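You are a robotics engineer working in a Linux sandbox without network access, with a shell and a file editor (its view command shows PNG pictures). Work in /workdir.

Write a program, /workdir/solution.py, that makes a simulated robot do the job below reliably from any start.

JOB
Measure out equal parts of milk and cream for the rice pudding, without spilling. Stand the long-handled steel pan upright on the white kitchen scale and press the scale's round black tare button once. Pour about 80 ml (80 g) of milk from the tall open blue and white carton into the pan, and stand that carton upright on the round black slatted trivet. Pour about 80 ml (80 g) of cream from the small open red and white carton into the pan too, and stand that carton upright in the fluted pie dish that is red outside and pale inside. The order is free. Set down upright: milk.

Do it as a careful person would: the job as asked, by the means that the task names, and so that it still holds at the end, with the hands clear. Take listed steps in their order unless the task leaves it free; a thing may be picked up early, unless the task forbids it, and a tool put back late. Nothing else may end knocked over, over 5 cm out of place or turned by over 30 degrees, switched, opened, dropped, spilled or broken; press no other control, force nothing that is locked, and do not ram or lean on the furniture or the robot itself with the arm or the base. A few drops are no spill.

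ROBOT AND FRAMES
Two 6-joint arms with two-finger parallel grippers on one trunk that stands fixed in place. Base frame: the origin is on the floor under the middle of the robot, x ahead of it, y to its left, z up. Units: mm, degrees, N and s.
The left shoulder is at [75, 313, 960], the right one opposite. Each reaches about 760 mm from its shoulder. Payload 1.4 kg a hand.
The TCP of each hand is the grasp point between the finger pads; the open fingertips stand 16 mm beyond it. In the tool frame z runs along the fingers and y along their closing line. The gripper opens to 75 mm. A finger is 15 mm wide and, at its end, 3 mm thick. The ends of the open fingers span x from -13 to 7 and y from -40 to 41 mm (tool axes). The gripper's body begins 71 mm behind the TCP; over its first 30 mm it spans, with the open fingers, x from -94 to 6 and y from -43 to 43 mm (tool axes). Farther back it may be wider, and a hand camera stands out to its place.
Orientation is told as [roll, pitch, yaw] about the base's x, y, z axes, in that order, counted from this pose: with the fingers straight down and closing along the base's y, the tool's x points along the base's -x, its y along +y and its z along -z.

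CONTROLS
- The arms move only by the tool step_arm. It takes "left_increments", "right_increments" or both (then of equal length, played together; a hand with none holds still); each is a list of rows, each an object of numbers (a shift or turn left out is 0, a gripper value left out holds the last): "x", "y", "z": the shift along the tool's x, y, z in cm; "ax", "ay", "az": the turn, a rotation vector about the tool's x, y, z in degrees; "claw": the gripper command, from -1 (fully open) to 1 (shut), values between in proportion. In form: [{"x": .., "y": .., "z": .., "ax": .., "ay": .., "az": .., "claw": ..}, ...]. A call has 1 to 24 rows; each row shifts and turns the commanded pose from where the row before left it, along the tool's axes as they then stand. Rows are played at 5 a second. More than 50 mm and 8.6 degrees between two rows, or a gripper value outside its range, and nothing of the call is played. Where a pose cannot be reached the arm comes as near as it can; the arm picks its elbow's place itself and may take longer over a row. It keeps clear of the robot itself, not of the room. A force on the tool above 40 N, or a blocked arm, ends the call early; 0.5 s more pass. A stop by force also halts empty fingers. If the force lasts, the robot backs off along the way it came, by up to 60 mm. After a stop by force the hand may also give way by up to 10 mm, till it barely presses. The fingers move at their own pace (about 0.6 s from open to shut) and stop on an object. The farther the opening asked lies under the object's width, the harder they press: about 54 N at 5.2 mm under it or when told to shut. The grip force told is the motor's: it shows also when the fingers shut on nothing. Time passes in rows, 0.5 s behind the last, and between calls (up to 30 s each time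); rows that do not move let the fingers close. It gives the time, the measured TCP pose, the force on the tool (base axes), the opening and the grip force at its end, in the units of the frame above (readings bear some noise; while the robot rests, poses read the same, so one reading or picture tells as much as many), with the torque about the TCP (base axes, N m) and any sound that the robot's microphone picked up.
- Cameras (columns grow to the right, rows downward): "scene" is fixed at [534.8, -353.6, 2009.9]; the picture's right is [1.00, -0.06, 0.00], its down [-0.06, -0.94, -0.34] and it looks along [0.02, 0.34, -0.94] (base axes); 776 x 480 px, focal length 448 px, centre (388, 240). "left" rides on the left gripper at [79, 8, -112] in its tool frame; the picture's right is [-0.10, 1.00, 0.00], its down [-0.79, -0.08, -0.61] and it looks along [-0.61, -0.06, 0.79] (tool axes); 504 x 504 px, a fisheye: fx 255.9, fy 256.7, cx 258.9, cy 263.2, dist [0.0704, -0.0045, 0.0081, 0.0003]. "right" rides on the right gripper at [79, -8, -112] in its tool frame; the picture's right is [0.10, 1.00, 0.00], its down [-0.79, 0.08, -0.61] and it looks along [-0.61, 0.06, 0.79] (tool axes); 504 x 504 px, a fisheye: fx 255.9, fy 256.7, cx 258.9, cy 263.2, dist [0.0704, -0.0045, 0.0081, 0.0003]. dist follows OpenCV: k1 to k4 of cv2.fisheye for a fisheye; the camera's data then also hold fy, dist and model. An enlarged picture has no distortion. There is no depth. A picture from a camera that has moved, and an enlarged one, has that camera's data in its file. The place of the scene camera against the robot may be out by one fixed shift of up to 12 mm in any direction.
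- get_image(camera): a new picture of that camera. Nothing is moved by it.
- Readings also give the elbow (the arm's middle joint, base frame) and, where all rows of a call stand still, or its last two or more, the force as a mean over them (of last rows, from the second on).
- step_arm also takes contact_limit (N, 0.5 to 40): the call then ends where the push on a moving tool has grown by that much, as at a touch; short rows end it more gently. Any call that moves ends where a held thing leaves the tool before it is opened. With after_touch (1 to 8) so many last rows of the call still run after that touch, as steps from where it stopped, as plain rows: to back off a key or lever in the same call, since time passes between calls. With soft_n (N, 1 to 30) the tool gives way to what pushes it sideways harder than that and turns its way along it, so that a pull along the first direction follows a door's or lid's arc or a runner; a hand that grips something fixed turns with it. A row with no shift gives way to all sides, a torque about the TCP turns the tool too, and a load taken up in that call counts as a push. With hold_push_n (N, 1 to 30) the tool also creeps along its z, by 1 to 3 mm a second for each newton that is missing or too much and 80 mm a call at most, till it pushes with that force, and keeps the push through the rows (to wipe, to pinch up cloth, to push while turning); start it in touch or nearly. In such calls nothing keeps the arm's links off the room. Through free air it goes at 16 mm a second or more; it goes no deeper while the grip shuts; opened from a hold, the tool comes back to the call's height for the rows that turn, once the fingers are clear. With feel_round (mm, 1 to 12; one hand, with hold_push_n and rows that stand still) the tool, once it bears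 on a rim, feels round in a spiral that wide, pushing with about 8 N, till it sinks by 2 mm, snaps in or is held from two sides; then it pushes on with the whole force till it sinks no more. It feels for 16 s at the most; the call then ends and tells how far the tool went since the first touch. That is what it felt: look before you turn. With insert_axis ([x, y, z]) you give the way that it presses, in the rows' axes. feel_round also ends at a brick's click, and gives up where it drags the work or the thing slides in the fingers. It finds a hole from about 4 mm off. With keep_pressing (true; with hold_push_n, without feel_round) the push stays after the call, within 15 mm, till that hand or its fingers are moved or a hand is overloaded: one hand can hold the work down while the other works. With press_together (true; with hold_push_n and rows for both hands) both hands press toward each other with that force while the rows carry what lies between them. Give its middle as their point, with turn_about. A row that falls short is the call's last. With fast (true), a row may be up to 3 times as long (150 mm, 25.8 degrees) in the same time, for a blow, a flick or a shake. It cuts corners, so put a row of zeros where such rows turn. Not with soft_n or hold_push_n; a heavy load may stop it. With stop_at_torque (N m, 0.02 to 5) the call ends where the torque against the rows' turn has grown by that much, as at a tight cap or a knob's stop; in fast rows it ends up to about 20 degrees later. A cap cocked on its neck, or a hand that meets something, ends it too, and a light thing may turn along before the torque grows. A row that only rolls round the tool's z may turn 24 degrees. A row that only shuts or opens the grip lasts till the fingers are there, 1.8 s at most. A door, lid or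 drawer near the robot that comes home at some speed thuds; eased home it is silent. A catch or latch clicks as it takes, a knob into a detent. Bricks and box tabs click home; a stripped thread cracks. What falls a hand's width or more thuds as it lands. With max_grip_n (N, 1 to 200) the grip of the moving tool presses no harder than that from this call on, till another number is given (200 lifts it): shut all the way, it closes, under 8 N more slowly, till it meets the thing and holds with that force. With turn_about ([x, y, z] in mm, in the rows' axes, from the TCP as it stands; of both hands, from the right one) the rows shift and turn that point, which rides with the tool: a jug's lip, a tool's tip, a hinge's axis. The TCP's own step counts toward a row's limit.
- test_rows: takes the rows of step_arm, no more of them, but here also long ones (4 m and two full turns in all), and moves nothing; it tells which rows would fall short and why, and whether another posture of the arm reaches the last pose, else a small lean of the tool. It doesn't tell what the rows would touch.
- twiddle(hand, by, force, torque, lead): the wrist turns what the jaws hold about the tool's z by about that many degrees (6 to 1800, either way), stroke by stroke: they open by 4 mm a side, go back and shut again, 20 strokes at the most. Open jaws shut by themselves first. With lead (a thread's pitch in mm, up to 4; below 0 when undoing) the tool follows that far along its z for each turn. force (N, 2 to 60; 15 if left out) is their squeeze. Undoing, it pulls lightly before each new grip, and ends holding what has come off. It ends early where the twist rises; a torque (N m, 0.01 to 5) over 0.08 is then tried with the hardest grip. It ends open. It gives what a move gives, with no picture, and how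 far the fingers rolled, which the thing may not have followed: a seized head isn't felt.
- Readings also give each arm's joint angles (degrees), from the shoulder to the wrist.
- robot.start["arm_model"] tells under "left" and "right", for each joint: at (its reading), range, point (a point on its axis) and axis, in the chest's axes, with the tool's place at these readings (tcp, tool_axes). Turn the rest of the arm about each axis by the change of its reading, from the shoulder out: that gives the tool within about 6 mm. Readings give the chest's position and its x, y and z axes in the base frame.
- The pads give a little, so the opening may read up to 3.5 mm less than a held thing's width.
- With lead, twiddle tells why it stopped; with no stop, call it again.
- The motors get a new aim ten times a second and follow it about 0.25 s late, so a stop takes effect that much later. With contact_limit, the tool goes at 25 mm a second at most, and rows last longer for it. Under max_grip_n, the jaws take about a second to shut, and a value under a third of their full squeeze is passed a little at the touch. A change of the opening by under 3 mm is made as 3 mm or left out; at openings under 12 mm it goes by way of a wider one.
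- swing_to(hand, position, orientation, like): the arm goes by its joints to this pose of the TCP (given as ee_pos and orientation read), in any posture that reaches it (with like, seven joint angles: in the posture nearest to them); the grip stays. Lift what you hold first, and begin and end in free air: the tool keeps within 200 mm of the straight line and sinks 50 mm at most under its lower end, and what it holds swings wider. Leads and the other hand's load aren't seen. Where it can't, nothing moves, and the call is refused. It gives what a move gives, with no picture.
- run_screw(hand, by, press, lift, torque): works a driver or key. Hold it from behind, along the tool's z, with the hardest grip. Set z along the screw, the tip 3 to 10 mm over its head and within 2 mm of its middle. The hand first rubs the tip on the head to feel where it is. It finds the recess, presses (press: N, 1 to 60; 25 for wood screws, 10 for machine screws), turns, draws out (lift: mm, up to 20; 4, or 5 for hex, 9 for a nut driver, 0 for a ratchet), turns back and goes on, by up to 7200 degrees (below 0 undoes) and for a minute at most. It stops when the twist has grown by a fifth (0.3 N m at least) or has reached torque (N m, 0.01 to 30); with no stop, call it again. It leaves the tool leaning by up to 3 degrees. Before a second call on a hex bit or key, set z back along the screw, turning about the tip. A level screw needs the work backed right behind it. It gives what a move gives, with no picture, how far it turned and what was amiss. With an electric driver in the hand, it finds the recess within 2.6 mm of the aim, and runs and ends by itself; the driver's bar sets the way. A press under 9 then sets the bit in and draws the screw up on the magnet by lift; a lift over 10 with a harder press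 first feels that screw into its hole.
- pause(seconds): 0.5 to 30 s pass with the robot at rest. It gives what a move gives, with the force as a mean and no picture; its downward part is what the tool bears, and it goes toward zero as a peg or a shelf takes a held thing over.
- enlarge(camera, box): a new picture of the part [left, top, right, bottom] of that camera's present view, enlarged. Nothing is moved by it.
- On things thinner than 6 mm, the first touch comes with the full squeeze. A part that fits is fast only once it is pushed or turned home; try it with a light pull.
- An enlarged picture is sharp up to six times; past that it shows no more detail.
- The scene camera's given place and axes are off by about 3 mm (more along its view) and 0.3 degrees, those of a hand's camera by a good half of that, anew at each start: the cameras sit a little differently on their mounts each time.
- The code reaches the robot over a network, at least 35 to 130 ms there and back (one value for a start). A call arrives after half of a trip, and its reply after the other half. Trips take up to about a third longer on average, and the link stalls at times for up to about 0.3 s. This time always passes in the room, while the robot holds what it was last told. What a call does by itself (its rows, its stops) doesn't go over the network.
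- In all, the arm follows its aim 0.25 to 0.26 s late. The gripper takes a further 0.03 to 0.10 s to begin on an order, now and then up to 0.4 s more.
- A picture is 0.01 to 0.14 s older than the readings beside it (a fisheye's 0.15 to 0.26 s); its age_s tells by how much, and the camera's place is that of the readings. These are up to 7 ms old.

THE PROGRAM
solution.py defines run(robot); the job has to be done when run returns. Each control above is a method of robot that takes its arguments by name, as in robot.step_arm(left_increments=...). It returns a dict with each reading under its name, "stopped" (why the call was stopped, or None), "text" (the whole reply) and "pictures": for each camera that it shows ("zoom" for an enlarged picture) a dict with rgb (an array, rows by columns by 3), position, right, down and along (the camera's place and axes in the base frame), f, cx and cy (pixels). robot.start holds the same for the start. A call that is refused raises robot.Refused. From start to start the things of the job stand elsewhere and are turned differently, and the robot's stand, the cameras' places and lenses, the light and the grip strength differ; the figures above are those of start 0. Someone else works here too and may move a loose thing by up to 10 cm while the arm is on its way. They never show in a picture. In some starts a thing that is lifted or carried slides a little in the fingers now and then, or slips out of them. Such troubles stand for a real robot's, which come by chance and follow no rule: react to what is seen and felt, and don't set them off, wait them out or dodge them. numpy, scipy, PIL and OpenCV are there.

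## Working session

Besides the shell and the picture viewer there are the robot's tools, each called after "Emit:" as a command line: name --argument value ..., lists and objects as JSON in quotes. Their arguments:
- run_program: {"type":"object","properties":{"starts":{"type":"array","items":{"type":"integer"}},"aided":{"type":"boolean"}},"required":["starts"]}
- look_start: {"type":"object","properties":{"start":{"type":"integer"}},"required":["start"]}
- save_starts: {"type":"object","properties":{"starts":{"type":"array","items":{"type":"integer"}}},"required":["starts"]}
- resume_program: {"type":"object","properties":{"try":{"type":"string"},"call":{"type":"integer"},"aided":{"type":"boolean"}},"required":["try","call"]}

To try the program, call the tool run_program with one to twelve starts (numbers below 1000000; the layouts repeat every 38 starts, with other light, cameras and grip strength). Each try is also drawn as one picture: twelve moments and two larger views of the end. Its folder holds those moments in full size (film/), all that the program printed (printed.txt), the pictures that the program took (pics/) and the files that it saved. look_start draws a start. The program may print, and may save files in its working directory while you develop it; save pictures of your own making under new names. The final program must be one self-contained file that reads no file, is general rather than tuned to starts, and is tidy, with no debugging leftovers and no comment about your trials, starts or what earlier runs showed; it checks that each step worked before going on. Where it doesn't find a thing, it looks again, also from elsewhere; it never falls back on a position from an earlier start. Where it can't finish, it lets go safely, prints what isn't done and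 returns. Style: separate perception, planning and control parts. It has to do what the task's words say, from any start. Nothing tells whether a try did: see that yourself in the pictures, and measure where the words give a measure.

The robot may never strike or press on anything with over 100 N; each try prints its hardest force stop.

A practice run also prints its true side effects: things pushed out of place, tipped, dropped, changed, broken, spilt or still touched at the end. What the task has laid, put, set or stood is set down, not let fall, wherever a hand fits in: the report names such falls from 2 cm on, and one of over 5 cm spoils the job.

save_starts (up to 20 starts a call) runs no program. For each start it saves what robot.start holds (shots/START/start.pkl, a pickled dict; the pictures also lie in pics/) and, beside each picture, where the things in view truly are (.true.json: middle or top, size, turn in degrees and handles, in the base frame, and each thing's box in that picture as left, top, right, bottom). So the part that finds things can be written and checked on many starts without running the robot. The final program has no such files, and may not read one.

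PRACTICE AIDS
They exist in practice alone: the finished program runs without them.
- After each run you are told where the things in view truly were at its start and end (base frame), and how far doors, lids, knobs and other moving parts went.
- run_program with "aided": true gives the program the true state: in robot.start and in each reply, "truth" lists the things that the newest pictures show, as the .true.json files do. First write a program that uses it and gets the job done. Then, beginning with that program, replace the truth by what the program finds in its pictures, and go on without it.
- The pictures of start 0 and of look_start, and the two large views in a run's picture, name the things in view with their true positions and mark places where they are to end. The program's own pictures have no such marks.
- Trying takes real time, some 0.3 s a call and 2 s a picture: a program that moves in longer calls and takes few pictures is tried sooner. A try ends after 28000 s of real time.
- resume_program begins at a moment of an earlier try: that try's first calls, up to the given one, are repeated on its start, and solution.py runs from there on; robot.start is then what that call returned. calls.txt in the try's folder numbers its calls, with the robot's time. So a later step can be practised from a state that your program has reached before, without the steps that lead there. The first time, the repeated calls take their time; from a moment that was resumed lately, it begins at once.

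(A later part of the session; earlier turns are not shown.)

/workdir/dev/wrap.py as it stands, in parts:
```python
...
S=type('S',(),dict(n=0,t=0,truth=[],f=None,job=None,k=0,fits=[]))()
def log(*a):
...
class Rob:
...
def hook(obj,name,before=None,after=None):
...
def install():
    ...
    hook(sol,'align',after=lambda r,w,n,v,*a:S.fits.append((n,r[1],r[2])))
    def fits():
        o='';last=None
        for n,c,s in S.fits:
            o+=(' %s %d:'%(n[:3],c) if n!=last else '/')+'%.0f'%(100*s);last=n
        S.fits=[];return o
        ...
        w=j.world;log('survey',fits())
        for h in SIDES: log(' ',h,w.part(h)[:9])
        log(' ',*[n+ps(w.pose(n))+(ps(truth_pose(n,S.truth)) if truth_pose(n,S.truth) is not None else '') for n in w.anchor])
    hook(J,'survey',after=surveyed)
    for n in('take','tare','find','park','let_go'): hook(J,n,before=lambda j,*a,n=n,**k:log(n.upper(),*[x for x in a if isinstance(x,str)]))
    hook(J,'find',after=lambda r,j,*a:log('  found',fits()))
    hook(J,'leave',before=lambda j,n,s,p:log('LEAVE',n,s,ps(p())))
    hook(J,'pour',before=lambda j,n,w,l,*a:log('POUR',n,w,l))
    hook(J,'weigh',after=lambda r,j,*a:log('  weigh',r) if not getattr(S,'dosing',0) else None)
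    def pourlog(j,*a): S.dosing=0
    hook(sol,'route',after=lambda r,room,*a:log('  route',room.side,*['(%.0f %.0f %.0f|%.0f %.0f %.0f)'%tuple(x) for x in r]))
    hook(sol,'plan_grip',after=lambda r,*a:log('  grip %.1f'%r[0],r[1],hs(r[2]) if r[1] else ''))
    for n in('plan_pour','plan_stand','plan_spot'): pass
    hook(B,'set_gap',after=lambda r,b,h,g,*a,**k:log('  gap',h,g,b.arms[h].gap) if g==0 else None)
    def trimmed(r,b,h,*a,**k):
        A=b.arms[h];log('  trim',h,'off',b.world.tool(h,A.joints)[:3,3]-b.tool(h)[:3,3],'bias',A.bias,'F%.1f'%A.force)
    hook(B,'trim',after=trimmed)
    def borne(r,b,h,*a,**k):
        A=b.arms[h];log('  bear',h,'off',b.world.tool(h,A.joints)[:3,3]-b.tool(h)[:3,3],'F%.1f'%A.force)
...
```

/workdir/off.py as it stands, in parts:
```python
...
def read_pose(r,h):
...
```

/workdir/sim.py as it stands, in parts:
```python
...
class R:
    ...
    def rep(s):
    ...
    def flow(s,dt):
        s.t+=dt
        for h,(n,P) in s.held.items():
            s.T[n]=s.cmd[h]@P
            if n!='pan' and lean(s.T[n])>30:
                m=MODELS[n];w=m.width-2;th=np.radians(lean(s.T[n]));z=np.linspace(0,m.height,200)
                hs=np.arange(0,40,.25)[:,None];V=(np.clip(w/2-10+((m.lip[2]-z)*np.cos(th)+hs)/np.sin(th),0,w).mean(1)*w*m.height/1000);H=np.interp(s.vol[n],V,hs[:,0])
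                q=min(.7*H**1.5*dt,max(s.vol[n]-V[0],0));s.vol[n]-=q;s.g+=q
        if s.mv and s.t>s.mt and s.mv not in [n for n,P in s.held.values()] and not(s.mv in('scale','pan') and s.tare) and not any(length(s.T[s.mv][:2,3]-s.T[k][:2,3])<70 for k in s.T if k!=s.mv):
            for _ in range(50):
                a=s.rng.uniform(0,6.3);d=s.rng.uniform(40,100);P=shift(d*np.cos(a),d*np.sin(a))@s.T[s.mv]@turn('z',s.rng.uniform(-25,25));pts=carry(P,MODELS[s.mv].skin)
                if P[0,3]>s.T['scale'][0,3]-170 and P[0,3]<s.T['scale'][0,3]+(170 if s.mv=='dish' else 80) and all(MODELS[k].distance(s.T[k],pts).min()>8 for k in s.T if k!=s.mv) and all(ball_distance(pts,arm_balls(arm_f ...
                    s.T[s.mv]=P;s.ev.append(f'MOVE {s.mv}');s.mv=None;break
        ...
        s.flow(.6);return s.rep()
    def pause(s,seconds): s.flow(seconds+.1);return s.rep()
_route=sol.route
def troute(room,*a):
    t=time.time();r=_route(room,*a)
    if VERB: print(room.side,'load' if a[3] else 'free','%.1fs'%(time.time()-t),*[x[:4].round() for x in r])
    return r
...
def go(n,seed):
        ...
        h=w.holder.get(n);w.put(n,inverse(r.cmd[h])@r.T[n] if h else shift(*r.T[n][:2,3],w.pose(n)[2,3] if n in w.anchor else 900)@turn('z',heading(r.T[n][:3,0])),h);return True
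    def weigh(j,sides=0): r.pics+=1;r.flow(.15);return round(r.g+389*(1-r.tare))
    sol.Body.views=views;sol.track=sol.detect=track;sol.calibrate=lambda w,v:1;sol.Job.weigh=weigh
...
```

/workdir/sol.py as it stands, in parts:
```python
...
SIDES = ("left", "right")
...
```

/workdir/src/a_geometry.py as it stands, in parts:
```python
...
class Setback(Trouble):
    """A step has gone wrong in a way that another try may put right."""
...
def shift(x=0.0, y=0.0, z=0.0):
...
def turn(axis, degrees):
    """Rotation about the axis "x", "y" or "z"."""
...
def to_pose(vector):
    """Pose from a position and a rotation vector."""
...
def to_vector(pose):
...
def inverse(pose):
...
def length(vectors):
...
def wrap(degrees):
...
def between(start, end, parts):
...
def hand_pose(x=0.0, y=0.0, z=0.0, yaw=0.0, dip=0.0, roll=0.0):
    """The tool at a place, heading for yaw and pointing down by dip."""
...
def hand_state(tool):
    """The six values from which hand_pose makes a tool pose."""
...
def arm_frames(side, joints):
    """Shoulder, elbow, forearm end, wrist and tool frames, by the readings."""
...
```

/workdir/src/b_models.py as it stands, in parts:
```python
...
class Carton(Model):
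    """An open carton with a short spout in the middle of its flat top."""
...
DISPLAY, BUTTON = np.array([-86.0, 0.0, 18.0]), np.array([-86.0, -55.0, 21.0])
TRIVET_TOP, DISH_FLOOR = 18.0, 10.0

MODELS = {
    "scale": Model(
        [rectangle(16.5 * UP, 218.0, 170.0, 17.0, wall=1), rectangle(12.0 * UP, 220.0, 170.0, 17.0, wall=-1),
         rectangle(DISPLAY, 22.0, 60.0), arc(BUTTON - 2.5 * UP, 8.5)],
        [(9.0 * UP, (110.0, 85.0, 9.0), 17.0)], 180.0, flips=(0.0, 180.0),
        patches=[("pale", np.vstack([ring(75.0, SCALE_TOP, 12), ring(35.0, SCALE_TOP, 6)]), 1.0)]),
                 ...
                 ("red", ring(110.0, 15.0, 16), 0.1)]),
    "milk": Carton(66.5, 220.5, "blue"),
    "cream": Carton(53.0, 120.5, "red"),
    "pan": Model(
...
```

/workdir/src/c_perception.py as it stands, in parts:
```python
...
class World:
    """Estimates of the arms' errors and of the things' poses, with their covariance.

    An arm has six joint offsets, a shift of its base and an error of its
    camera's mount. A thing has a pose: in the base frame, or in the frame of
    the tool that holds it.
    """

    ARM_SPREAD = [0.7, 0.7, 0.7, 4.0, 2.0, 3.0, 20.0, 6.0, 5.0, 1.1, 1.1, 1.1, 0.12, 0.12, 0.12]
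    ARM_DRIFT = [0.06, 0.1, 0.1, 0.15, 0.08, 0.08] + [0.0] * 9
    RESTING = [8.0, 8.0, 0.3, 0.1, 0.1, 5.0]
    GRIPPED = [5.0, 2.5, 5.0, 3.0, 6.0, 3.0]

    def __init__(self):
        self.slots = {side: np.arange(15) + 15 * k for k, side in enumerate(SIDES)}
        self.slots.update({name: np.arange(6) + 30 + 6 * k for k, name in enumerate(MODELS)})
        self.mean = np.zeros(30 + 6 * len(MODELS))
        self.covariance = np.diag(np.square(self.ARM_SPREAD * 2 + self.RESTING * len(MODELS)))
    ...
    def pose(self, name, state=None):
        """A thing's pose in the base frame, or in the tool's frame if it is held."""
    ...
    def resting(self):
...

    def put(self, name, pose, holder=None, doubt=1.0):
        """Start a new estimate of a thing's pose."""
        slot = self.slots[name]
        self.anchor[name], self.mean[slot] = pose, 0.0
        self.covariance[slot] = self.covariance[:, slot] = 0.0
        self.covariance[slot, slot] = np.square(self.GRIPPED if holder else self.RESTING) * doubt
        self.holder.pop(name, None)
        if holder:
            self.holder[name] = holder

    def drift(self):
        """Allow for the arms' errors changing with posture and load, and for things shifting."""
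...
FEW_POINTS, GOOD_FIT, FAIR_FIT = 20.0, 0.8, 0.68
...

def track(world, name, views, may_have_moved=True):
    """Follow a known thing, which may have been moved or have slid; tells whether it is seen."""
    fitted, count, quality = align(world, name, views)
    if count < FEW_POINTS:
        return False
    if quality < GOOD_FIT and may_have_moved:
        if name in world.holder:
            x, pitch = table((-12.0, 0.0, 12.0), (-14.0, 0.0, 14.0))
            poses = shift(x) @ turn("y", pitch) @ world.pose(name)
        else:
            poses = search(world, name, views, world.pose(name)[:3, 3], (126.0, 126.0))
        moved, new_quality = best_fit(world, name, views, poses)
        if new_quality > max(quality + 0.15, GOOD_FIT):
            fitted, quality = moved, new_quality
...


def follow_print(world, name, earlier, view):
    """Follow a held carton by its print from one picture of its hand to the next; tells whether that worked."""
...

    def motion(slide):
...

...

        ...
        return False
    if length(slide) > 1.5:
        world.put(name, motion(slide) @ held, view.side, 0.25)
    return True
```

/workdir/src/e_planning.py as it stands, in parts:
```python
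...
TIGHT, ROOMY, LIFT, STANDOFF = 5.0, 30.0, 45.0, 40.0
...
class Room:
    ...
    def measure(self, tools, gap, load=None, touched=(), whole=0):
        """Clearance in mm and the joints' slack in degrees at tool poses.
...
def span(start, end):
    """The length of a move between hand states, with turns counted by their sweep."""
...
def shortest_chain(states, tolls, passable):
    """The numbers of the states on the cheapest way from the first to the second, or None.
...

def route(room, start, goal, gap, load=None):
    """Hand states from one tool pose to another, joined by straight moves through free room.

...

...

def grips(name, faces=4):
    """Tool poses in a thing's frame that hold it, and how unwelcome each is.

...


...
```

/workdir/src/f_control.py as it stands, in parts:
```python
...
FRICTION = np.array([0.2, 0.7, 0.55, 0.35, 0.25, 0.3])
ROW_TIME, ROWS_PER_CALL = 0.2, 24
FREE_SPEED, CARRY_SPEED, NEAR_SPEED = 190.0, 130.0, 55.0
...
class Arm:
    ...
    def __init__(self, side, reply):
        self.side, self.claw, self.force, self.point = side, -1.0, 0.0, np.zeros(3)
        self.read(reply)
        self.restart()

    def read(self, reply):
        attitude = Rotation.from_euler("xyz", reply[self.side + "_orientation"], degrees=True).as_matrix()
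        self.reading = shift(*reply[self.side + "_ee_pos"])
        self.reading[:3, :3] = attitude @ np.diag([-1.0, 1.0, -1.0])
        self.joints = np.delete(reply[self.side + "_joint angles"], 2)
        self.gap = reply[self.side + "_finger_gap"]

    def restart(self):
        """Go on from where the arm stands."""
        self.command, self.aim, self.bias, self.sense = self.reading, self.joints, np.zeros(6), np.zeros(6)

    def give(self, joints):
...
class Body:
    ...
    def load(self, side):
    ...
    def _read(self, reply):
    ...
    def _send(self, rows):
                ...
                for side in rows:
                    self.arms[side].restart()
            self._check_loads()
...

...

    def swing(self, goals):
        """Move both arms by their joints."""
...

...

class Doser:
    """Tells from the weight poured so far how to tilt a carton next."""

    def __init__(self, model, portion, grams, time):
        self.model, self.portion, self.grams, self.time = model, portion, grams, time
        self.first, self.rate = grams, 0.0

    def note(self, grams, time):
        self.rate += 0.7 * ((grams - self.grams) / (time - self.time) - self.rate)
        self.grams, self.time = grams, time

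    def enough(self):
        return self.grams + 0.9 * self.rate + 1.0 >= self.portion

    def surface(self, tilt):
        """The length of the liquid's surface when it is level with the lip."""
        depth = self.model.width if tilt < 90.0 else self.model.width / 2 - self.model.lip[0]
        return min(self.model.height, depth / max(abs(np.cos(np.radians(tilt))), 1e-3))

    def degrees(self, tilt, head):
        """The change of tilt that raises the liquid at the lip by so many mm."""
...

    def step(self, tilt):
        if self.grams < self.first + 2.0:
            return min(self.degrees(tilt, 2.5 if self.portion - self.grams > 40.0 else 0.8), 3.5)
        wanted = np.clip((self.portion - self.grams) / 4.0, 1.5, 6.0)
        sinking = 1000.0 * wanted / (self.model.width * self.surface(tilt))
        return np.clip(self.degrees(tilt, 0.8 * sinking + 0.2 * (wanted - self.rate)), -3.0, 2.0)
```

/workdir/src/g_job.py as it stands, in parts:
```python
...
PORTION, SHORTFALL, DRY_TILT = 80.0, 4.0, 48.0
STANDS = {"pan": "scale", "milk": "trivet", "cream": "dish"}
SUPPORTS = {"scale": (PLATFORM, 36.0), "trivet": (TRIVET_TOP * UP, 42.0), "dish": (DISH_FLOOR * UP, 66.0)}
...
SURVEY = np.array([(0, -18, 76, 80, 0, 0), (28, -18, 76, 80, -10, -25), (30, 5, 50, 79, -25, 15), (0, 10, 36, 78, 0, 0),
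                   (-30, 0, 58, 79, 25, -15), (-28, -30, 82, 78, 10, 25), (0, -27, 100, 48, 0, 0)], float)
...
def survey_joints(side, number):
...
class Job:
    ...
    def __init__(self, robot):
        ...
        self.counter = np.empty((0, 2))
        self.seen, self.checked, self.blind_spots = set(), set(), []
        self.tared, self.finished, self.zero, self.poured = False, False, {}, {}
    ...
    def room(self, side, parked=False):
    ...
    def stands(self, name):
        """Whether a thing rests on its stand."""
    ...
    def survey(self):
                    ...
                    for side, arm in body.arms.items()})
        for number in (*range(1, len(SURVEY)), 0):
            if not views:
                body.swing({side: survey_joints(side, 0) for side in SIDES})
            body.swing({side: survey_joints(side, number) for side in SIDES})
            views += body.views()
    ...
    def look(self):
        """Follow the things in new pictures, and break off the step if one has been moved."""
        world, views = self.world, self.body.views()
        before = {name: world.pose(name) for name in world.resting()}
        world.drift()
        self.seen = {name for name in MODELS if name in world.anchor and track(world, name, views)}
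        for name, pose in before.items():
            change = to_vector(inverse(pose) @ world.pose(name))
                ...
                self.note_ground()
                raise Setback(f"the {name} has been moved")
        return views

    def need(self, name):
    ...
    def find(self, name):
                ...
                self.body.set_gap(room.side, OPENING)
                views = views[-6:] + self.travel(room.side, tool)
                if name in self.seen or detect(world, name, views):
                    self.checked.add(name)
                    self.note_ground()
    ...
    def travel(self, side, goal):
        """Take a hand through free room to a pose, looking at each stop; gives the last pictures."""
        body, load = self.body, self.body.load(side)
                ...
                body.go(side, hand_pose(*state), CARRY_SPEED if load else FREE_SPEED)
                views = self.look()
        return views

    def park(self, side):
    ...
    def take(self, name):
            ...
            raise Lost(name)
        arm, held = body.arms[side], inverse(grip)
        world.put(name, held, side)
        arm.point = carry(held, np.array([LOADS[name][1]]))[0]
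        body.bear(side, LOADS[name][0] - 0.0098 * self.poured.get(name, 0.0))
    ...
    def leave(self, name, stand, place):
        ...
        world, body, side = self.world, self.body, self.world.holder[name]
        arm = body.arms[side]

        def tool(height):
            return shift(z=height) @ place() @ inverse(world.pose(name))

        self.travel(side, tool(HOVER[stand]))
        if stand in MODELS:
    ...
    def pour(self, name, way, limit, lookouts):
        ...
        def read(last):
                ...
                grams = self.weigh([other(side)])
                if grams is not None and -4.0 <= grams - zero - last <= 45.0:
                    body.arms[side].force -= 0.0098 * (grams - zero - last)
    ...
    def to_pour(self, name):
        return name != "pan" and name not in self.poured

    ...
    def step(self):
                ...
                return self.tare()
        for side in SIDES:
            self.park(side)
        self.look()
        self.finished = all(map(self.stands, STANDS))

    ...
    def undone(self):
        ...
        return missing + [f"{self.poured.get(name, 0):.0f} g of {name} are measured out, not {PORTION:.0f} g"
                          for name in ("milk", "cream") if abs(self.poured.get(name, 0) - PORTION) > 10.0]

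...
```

View /workdir/v/a.png

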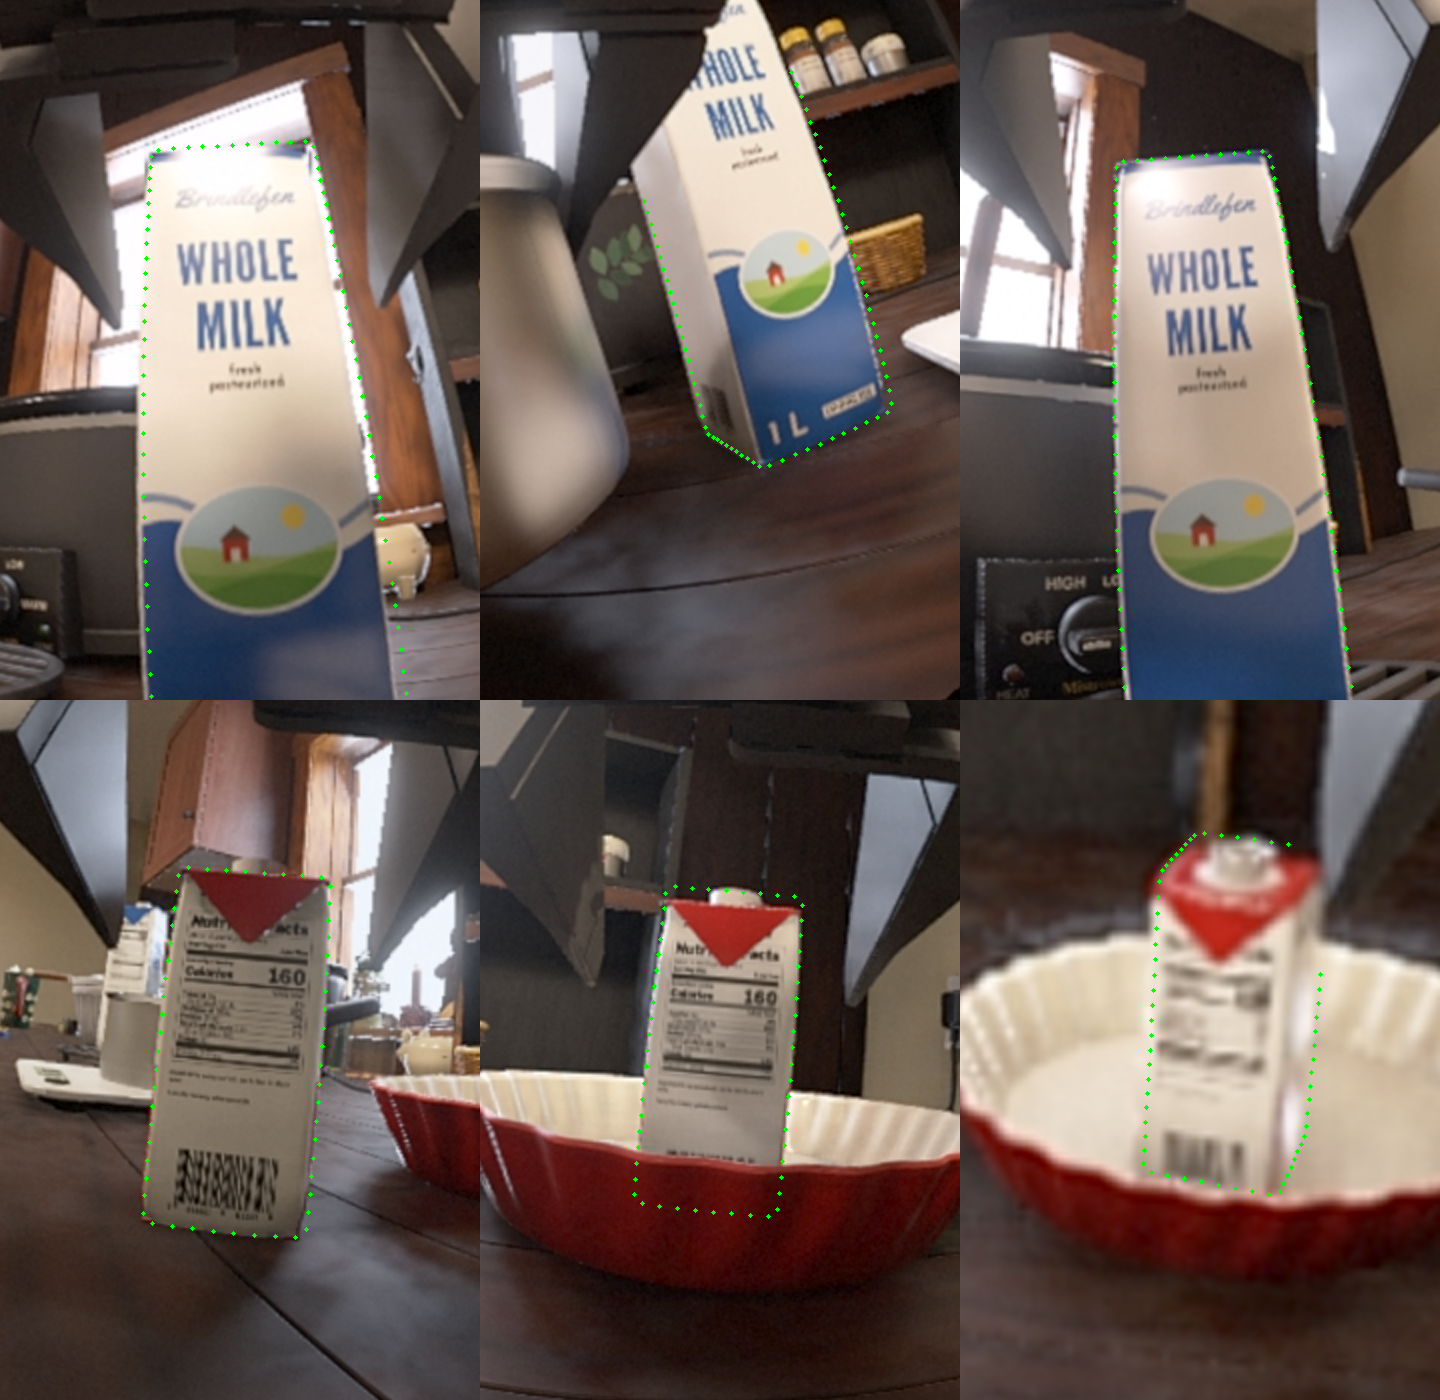

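```bash
cd /workdir; python - <<'EOF'
def sub(p,*pairs):
    s=open(p).read()
    for a,b in zip(pairs[::2],pairs[1::2]):
        assert s.count(a)==1,(p,a,s.count(a));s=s.replace(a,b)
    open(p,'w').write(s)
open('ed.py','w').write('''def sub(p,*pairs):
    p='/workdir/src/'+p;s=open(p).read()
    for a,b in zip(pairs[::2],pairs[1::2]):
        if isinstance(a,tuple): a=s[s.index(a[0]):s.index(a[1],s.index(a[0])) if a[1] else None]
        assert s.count(a)==1,(p,a,s.count(a));s=s.replace(a,b)
    open(p,'w').write(s)
''')
from ed import sub
sub('b_models.py','TRIVET_TOP, DISH_FLOOR = 18.0, 10.0','TRIVET_TOP, DISH_FLOOR = 18.0, 7.0','Carton(66.5, 220.5','Carton(66.8, 220.5','Carton(53.0, 120.5','Carton(53.3, 120.5')
sub('c_perception.py','ARM_DRIFT = [0.06, 0.1, 0.1, 0.15, 0.08, 0.08]','ARM_DRIFT = [0.08, 0.1, 0.1, 0.18, 0.14, 0.14]',
 'def track(world, name, views, may_have_moved=True):','def track(world, name, views):','if quality < GOOD_FIT and may_have_moved:','if quality < GOOD_FIT:',
 '''    if length(slide) > 1.5:
        world.put(name, motion(slide) @ held, view.side, 0.25)
''','''    world.put(name, motion(slide) @ held, view.side)
''','holder=None, doubt=1.0):','holder=None):','self.RESTING) * doubt','self.RESTING)')
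sub('e_planning.py',('def route(','def grips('),'''def tighten(states, price, passable, nudges):
    """Make a way cheaper by dropping and nudging its inner states."""
    states = list(states)
    for turn_number, nudge in enumerate(nudges):
        if len(states) > 2:
            k = 1 + turn_number % (len(states) - 2)
            before, state, after = states[k - 1:k + 2]
            now = price(before, state) + price(state, after)
            if price(before, after) < now + 40.0 and passable(before, after):
                del states[k]
            elif (price(before, state + nudge) + price(state + nudge, after) < now
                  and passable(before, state + nudge) and passable(state + nudge, after)):
                states[k] = state + nudge
    return np.array(states)


def route(room, start, goal, gap, load=None):
    """Hand states from one tool pose to another, joined by straight moves through free room.

    A load is kept low and over the counter where that is possible.
    """
    ends = np.array([hand_state(start), hand_state(goal)])
    spare = room.measure(np.array([start, goal]), gap, load)[0].clip(-100.0) - 3.0
    wide = np.array([190.0, 190.0, 30.0, 40.0, 0.0 if load else 20.0, 0.0])
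    random = np.random.default_rng(0)

    def free(states):
        allowed = (spare + 0.2 * length(states[:, None, :3] - ends[:, :3])).min(1).clip(max=margin)
        return room.measure(hand_pose(*states.T), gap, load)[0] >= allowed

    def passable(a, b):
        return free(between(a, b, np.linspace(0.0, 1.0, int(span(a, b) / 14.0) + 3)[1:])).all()

    def tolls(states):
        if not load:
            return np.ones(len(states))
        overhang = room.overhang((hand_pose(*states.T) @ load[1])[:, :2, 3])
        return 1.0 + (states[:, 2] - ends[:, 2].max()).clip(0) / 40.0 + (overhang.clip(0) / 20.0) ** 2

    def price(a, b):
        return span(a, b) * tolls(between(a, b, np.linspace(0.0, 1.0, 9))).mean()

    for margin, count in ((ROOMY - 4.0, 2500), (20.0, 7000), (13.0, 12000)):
        if passable(*ends):
            return ends
        states = random.uniform(ends.min(0) - wide, ends.max(0) + wide, (count, 6))
        states[:, 2] += (150.0 if load else 220.0) * random.random(count) ** 2
        nearby = np.repeat(ends, 100, 0) + random.normal(0.0, 0.2, (200, 6)) * wide + (0, 0, 25, 0, 0, 0)
        states = np.vstack([nearby, states])
        states = np.vstack([ends, states[free(states)]])
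        chain = shortest_chain(states, tolls(states), passable)
        if chain:
            return tighten(states[chain], price, passable, random.normal(0.0, 0.12, (400 if load else 60, 6)) * wide)
    raise Setback(f"the {room.side} arm finds no free way")


''')
sub('f_control.py','''    def restart(self):
        """Go on from where the arm stands."""
        self.command, self.aim, self.bias, self.sense = self.reading, self.joints, np.zeros(6), np.zeros(6)
''','''    def restart(self, aim):
        """Go on from joint angles that the motors have been given."""
        self.command, self.aim, self.bias, self.sense = arm_frames(self.side, aim)[-1], aim, np.zeros(6), np.zeros(6)
''','''        self.read(reply)
        self.restart()
''','''        self.read(reply)
        self.restart(self.joints)
''',
'''        attitude = Rotation.from_euler("xyz", reply[self.side + "_orientation"], degrees=True).as_matrix()
        self.reading = shift(*reply[self.side + "_ee_pos"])
        self.reading[:3, :3] = attitude @ np.diag([-1.0, 1.0, -1.0])
        self.joints = np.delete(reply[self.side + "_joint angles"], 2)
''','''        roll, pitch, yaw = reply[self.side + "_orientation"]
        attitude = turn("z", yaw) @ turn("y", pitch) @ turn("x", roll) @ FINGERS_DOWN
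        self.reading = shift(*reply[self.side + "_ee_pos"]) @ attitude
        self.joints = np.delete(reply[self.side + "_joint angles"], 2)
''',
'ROW_TIME, ROWS_PER_CALL','FINGERS_DOWN = turn("y", 180.0)\nROW_TIME, ROWS_PER_CALL',
'self.arms[side].restart()','self.arms[side].restart(self.arms[side].joints)',
'''    def swing(self, goals):''','''    def home(self, side, joints):
        """Move an arm to joint angles by an absolute command, from which the rows then count exactly."""
        tool = arm_frames(side, joints)[-1]
        attitude = Rotation.from_matrix((tool @ FINGERS_DOWN)[:3, :3]).as_euler("xyz", degrees=True)
        self._read(self.robot.swing_to(hand=side, position=tool[:3, 3].tolist(), orientation=attitude.tolist(),
                                       like=np.insert(joints, 2, 0.0).tolist()))
        self.arms[side].restart(joints)

    def swing(self, goals):''',
('class Doser:','    def surface'),'''class Doser:
    """Tells from the weight poured so far how to tilt a carton next."""

    UNSETTLED = 7.0  # grams that the display only shows once the liquid has come to rest

    def __init__(self, model, portion, grams, time):
        self.model, self.goal, self.grams, self.time = model, portion - self.UNSETTLED, grams, time
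        self.first, self.rate, self.flowing = grams, 0.0, False

    def note(self, grams, time):
        self.rate += 0.7 * (max(grams - self.grams, 0.0) / (time - self.time) - self.rate)
        self.grams, self.time = grams, time
        self.flowing |= abs(grams - self.first) >= 2.0

    def enough(self):
        return self.flowing and self.grams + 0.9 * self.rate >= self.goal

''',
'''        if self.grams < self.first + 2.0:
            return min(self.degrees(tilt, 2.5 if self.portion - self.grams > 40.0 else 0.8), 3.5)
        wanted = np.clip((self.portion - self.grams) / 4.0, 1.5, 6.0)
''','''        if not self.flowing:
            return min(self.degrees(tilt, 2.5 if self.goal - self.grams > 35.0 else 0.8), 3.5)
        wanted = np.clip((self.goal - self.grams) / 3.5, 2.0, 6.0)
''')
sub('g_job.py',
'''        for number in (*range(1, len(SURVEY)), 0):
            if not views:
                body.swing({side: survey_joints(side, 0) for side in SIDES})
''','''        for side in SIDES:
            body.home(side, survey_joints(side, 0))
        for number in (*range(1, len(SURVEY)), 0):
''',
'self.seen, self.checked, self.blind_spots = set(), set(), []','self.views, self.seen, self.checked, self.blind_spots = [], set(), set(), []',
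'''        world, views = self.world, self.body.views()
        before = {name: world.pose(name) for name in world.resting()}
        world.drift()
        self.seen = {name for name in MODELS if name in world.anchor and track(world, name, views)}
''','''        world, earlier, self.views = self.world, self.views, self.body.views()
        before = {name: world.pose(name) for name in world.resting()}
        world.drift()
        self.seen = {name for old, new in zip(earlier, self.views) for name in CARTONS
                     if world.holder.get(name) == new.side and follow_print(world, name, old, new)}
        self.seen |= {name for name in MODELS if name in set(world.anchor) - self.seen and track(world, name, self.views)}
''',
'''                raise Setback(f"the {name} has been moved")
        return views
''','''                raise Setback(f"the {name} has been moved")
''',
'''                views = views[-6:] + self.travel(room.side, tool)
''','''                self.travel(room.side, tool)
                views = views[-6:] + self.views
''',
'''looking at each stop; gives the last pictures."""''','''looking at each stop."""''',
'''                views = self.look()
        return views
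''','''                self.look()
''',
'''        arm, held = body.arms[side], inverse(grip)
        world.put(name, held, side)
''','''        arm = body.arms[side]
        off = to_vector(inverse(world.tool(side, arm.joints)) @ world.pose(name) @ grip)
        held = to_pose(off * (1, 0, 1, 0, 1, 0)) @ inverse(grip)
        world.put(name, held, side)
        self.views = body.views()
''',
'-4.0 <= grams - zero - last <= 45.0','-14.0 <= grams - zero - last <= 45.0',
'''        return name != "pan" and name not in self.poured''','''        return name in CARTONS and name not in self.poured''',
'''for name in ("milk", "cream") if abs''','''for name in CARTONS if abs''',
'''STANDS = {"pan"''','''CARTONS = ("milk", "cream")\nSTANDS = {"pan"''')
EOF
./build.sh; python - <<'EOF'
import re
s=open('/workdir/sim.py').read()
s=s.replace("    def pause(s,seconds)","    def swing_to(s,hand,position,orientation,like): s.cmd[hand]=read_pose({hand+'_ee_pos':position,hand+'_orientation':orientation},hand);s.flow(3);return s.rep()\n    def pause(s,seconds)")
s=s.replace("round(r.g+389*(1-r.tare))","round(r.g+389*(1-r.tare)-min(7,r.g)*(r.t-r.wet<2))").replace("s.vol[n]-=q;s.g+=q","s.vol[n]-=q;s.g+=q;s.wet=s.t if q>.02 else s.wet").replace("s.g=0;","s.g=0;s.wet=-9;")
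s=s.replace("    if VERB: print(room.side,'load' if a[3] else 'free','%.1fs'%(time.time()-t),*[x[:4].round() for x in r])","    if VERB and a[3]: print(room.side,a[3][0],'%.1fs'%(time.time()-t),*[np.r_[(hand_pose(*x)@a[3][1])[:3,3],x[3]].round() for x in r])")
open('/workdir/sim.py','w').write(s)
s=open('/workdir/dev/wrap.py').read()
s=s.replace("    def fits():","    def printed(r,w,n,*a): S.fits.append(('PRINT',0,float(r)))\n    hook(sol,'follow_print',after=printed)\n    def fits():")
s=s.replace("    hook(J,'weigh',after=lambda r,j,*a:log('  weigh',r) if not getattr(S,'dosing',0) else None)\n    def pourlog(j,*a): S.dosing=0\n","    hook(J,'weigh',after=lambda r,j,*a:log('  weigh',r))\n")
open('/workdir/dev/wrap.py','w').write(s)
EOF
(V=1 python sim.py 0 13 36 &  V=1 python sim.py 0 25 1; wait) 2>&1
```

```text
25 0 left pan 2.2s [581. 251. 945.  40.] [520. -45. 964.   0.] [517. -40. 982. -12.] [677. -14. 948. -50.]
left milk 0.0s [738. 153. 945. -12.] [633. 123. 953.   3.]
left milk 0.0s [633. 123. 953.   3.] [715. 330. 948. -35.]
right cream 0.0s [ 574. -173.  945.  -17.] [ 722. -152.  953.   48.]
right cream 1.2s [ 722. -152.  953.   48.] [ 723. -171.  970.   37.] [ 760. -224.  975.   12.] [ 784. -294.  969.  -13.]
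Done: 79 g of milk and 78 g of cream are in the pan.
    t350 calls 173 pics 202 cpu 6 g157 ['l:pan', 'l:milk', 'r:cream']
13 0 left pan 1.6s [481. 251. 945.  10.] [449. -33. 950. -12.] [ 444. -109.  960.  -25.] [523. -94. 945. -50.] [588. -20. 948. -80.]
left milk 0.0s [625. 137. 945.  24.] [603. 124. 953. -36.]
left milk 0.0s [603. 124. 953. -36.] [615. 330. 948. -34.]
right cream 1.0s [ 526. -268.  945.   61.] [ 597. -178.  960.   50.] [ 633. -158.  964.   48.]
right cream 1.2s [ 633. -158.  964.   48.] [ 652. -211.  976.   14.] [ 701. -289.  969.  -12.]
Done: 80 g of milk and 80 g of cream are in the pan.
    t344 calls 173 pics 202 cpu 11 g160 ['l:pan', 'l:milk', 'r:cream']
1 0 left pan 2.0s [481. 251. 945.  10.] [426.  21. 947. -16.] [413. -59. 954. -25.] [588. -20. 948. -80.]
left milk 0.0s [615. 172. 945. -18.] [573. 124. 953. -24.]
left milk 0.0s [573. 124. 953. -24.] [615. 330. 948.   3.]
right cream 1.2s [ 436. -201.  945.   18.] [ 597. -153.  967.   39.] [ 633. -158.  964.   48.]
right cream 1.3s [ 633. -158.  964.   48.] [ 656. -227.  974.   -5.] [ 664. -280.  969.  -24.]
Done: 79 g of milk and 79 g of cream are in the pan.
    t339 calls 170 pics 197 cpu 9 g158 ['l:pan', 'l:milk', 'r:cream']
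36 0 left pan 1.7s [431. 251. 945.  20.] [349.  15. 949. -33.] [370. -26. 946. -44.] [538. -20. 948. -70.]
left milk 0.0s [595. 164. 945.  12.] [553. 124. 953. -36.]
left milk 0.0s [553. 124. 953. -36.] [565. 330. 948.   3.]
left cream 1.5s [ 336. -190.  945.  -76.] [416.  41. 960. -45.] [491. 116. 965. -45.] [583. 118. 964. -48.]
left cream 0.0s [583. 118. 964. -48.] [407. 204. 945. -60.]
right cream 2.1s [407. 204. 941.  30.] [401. -82. 957.  30.] [ 589. -253.  977.   25.] [ 661. -312.  969.   25.]
Done: 79 g of milk and 80 g of cream are in the pan.
    t388 calls 190 pics 222 cpu 10 g159 ['l:pan', 'l:milk', 'l:cream', 'r:cream']
```

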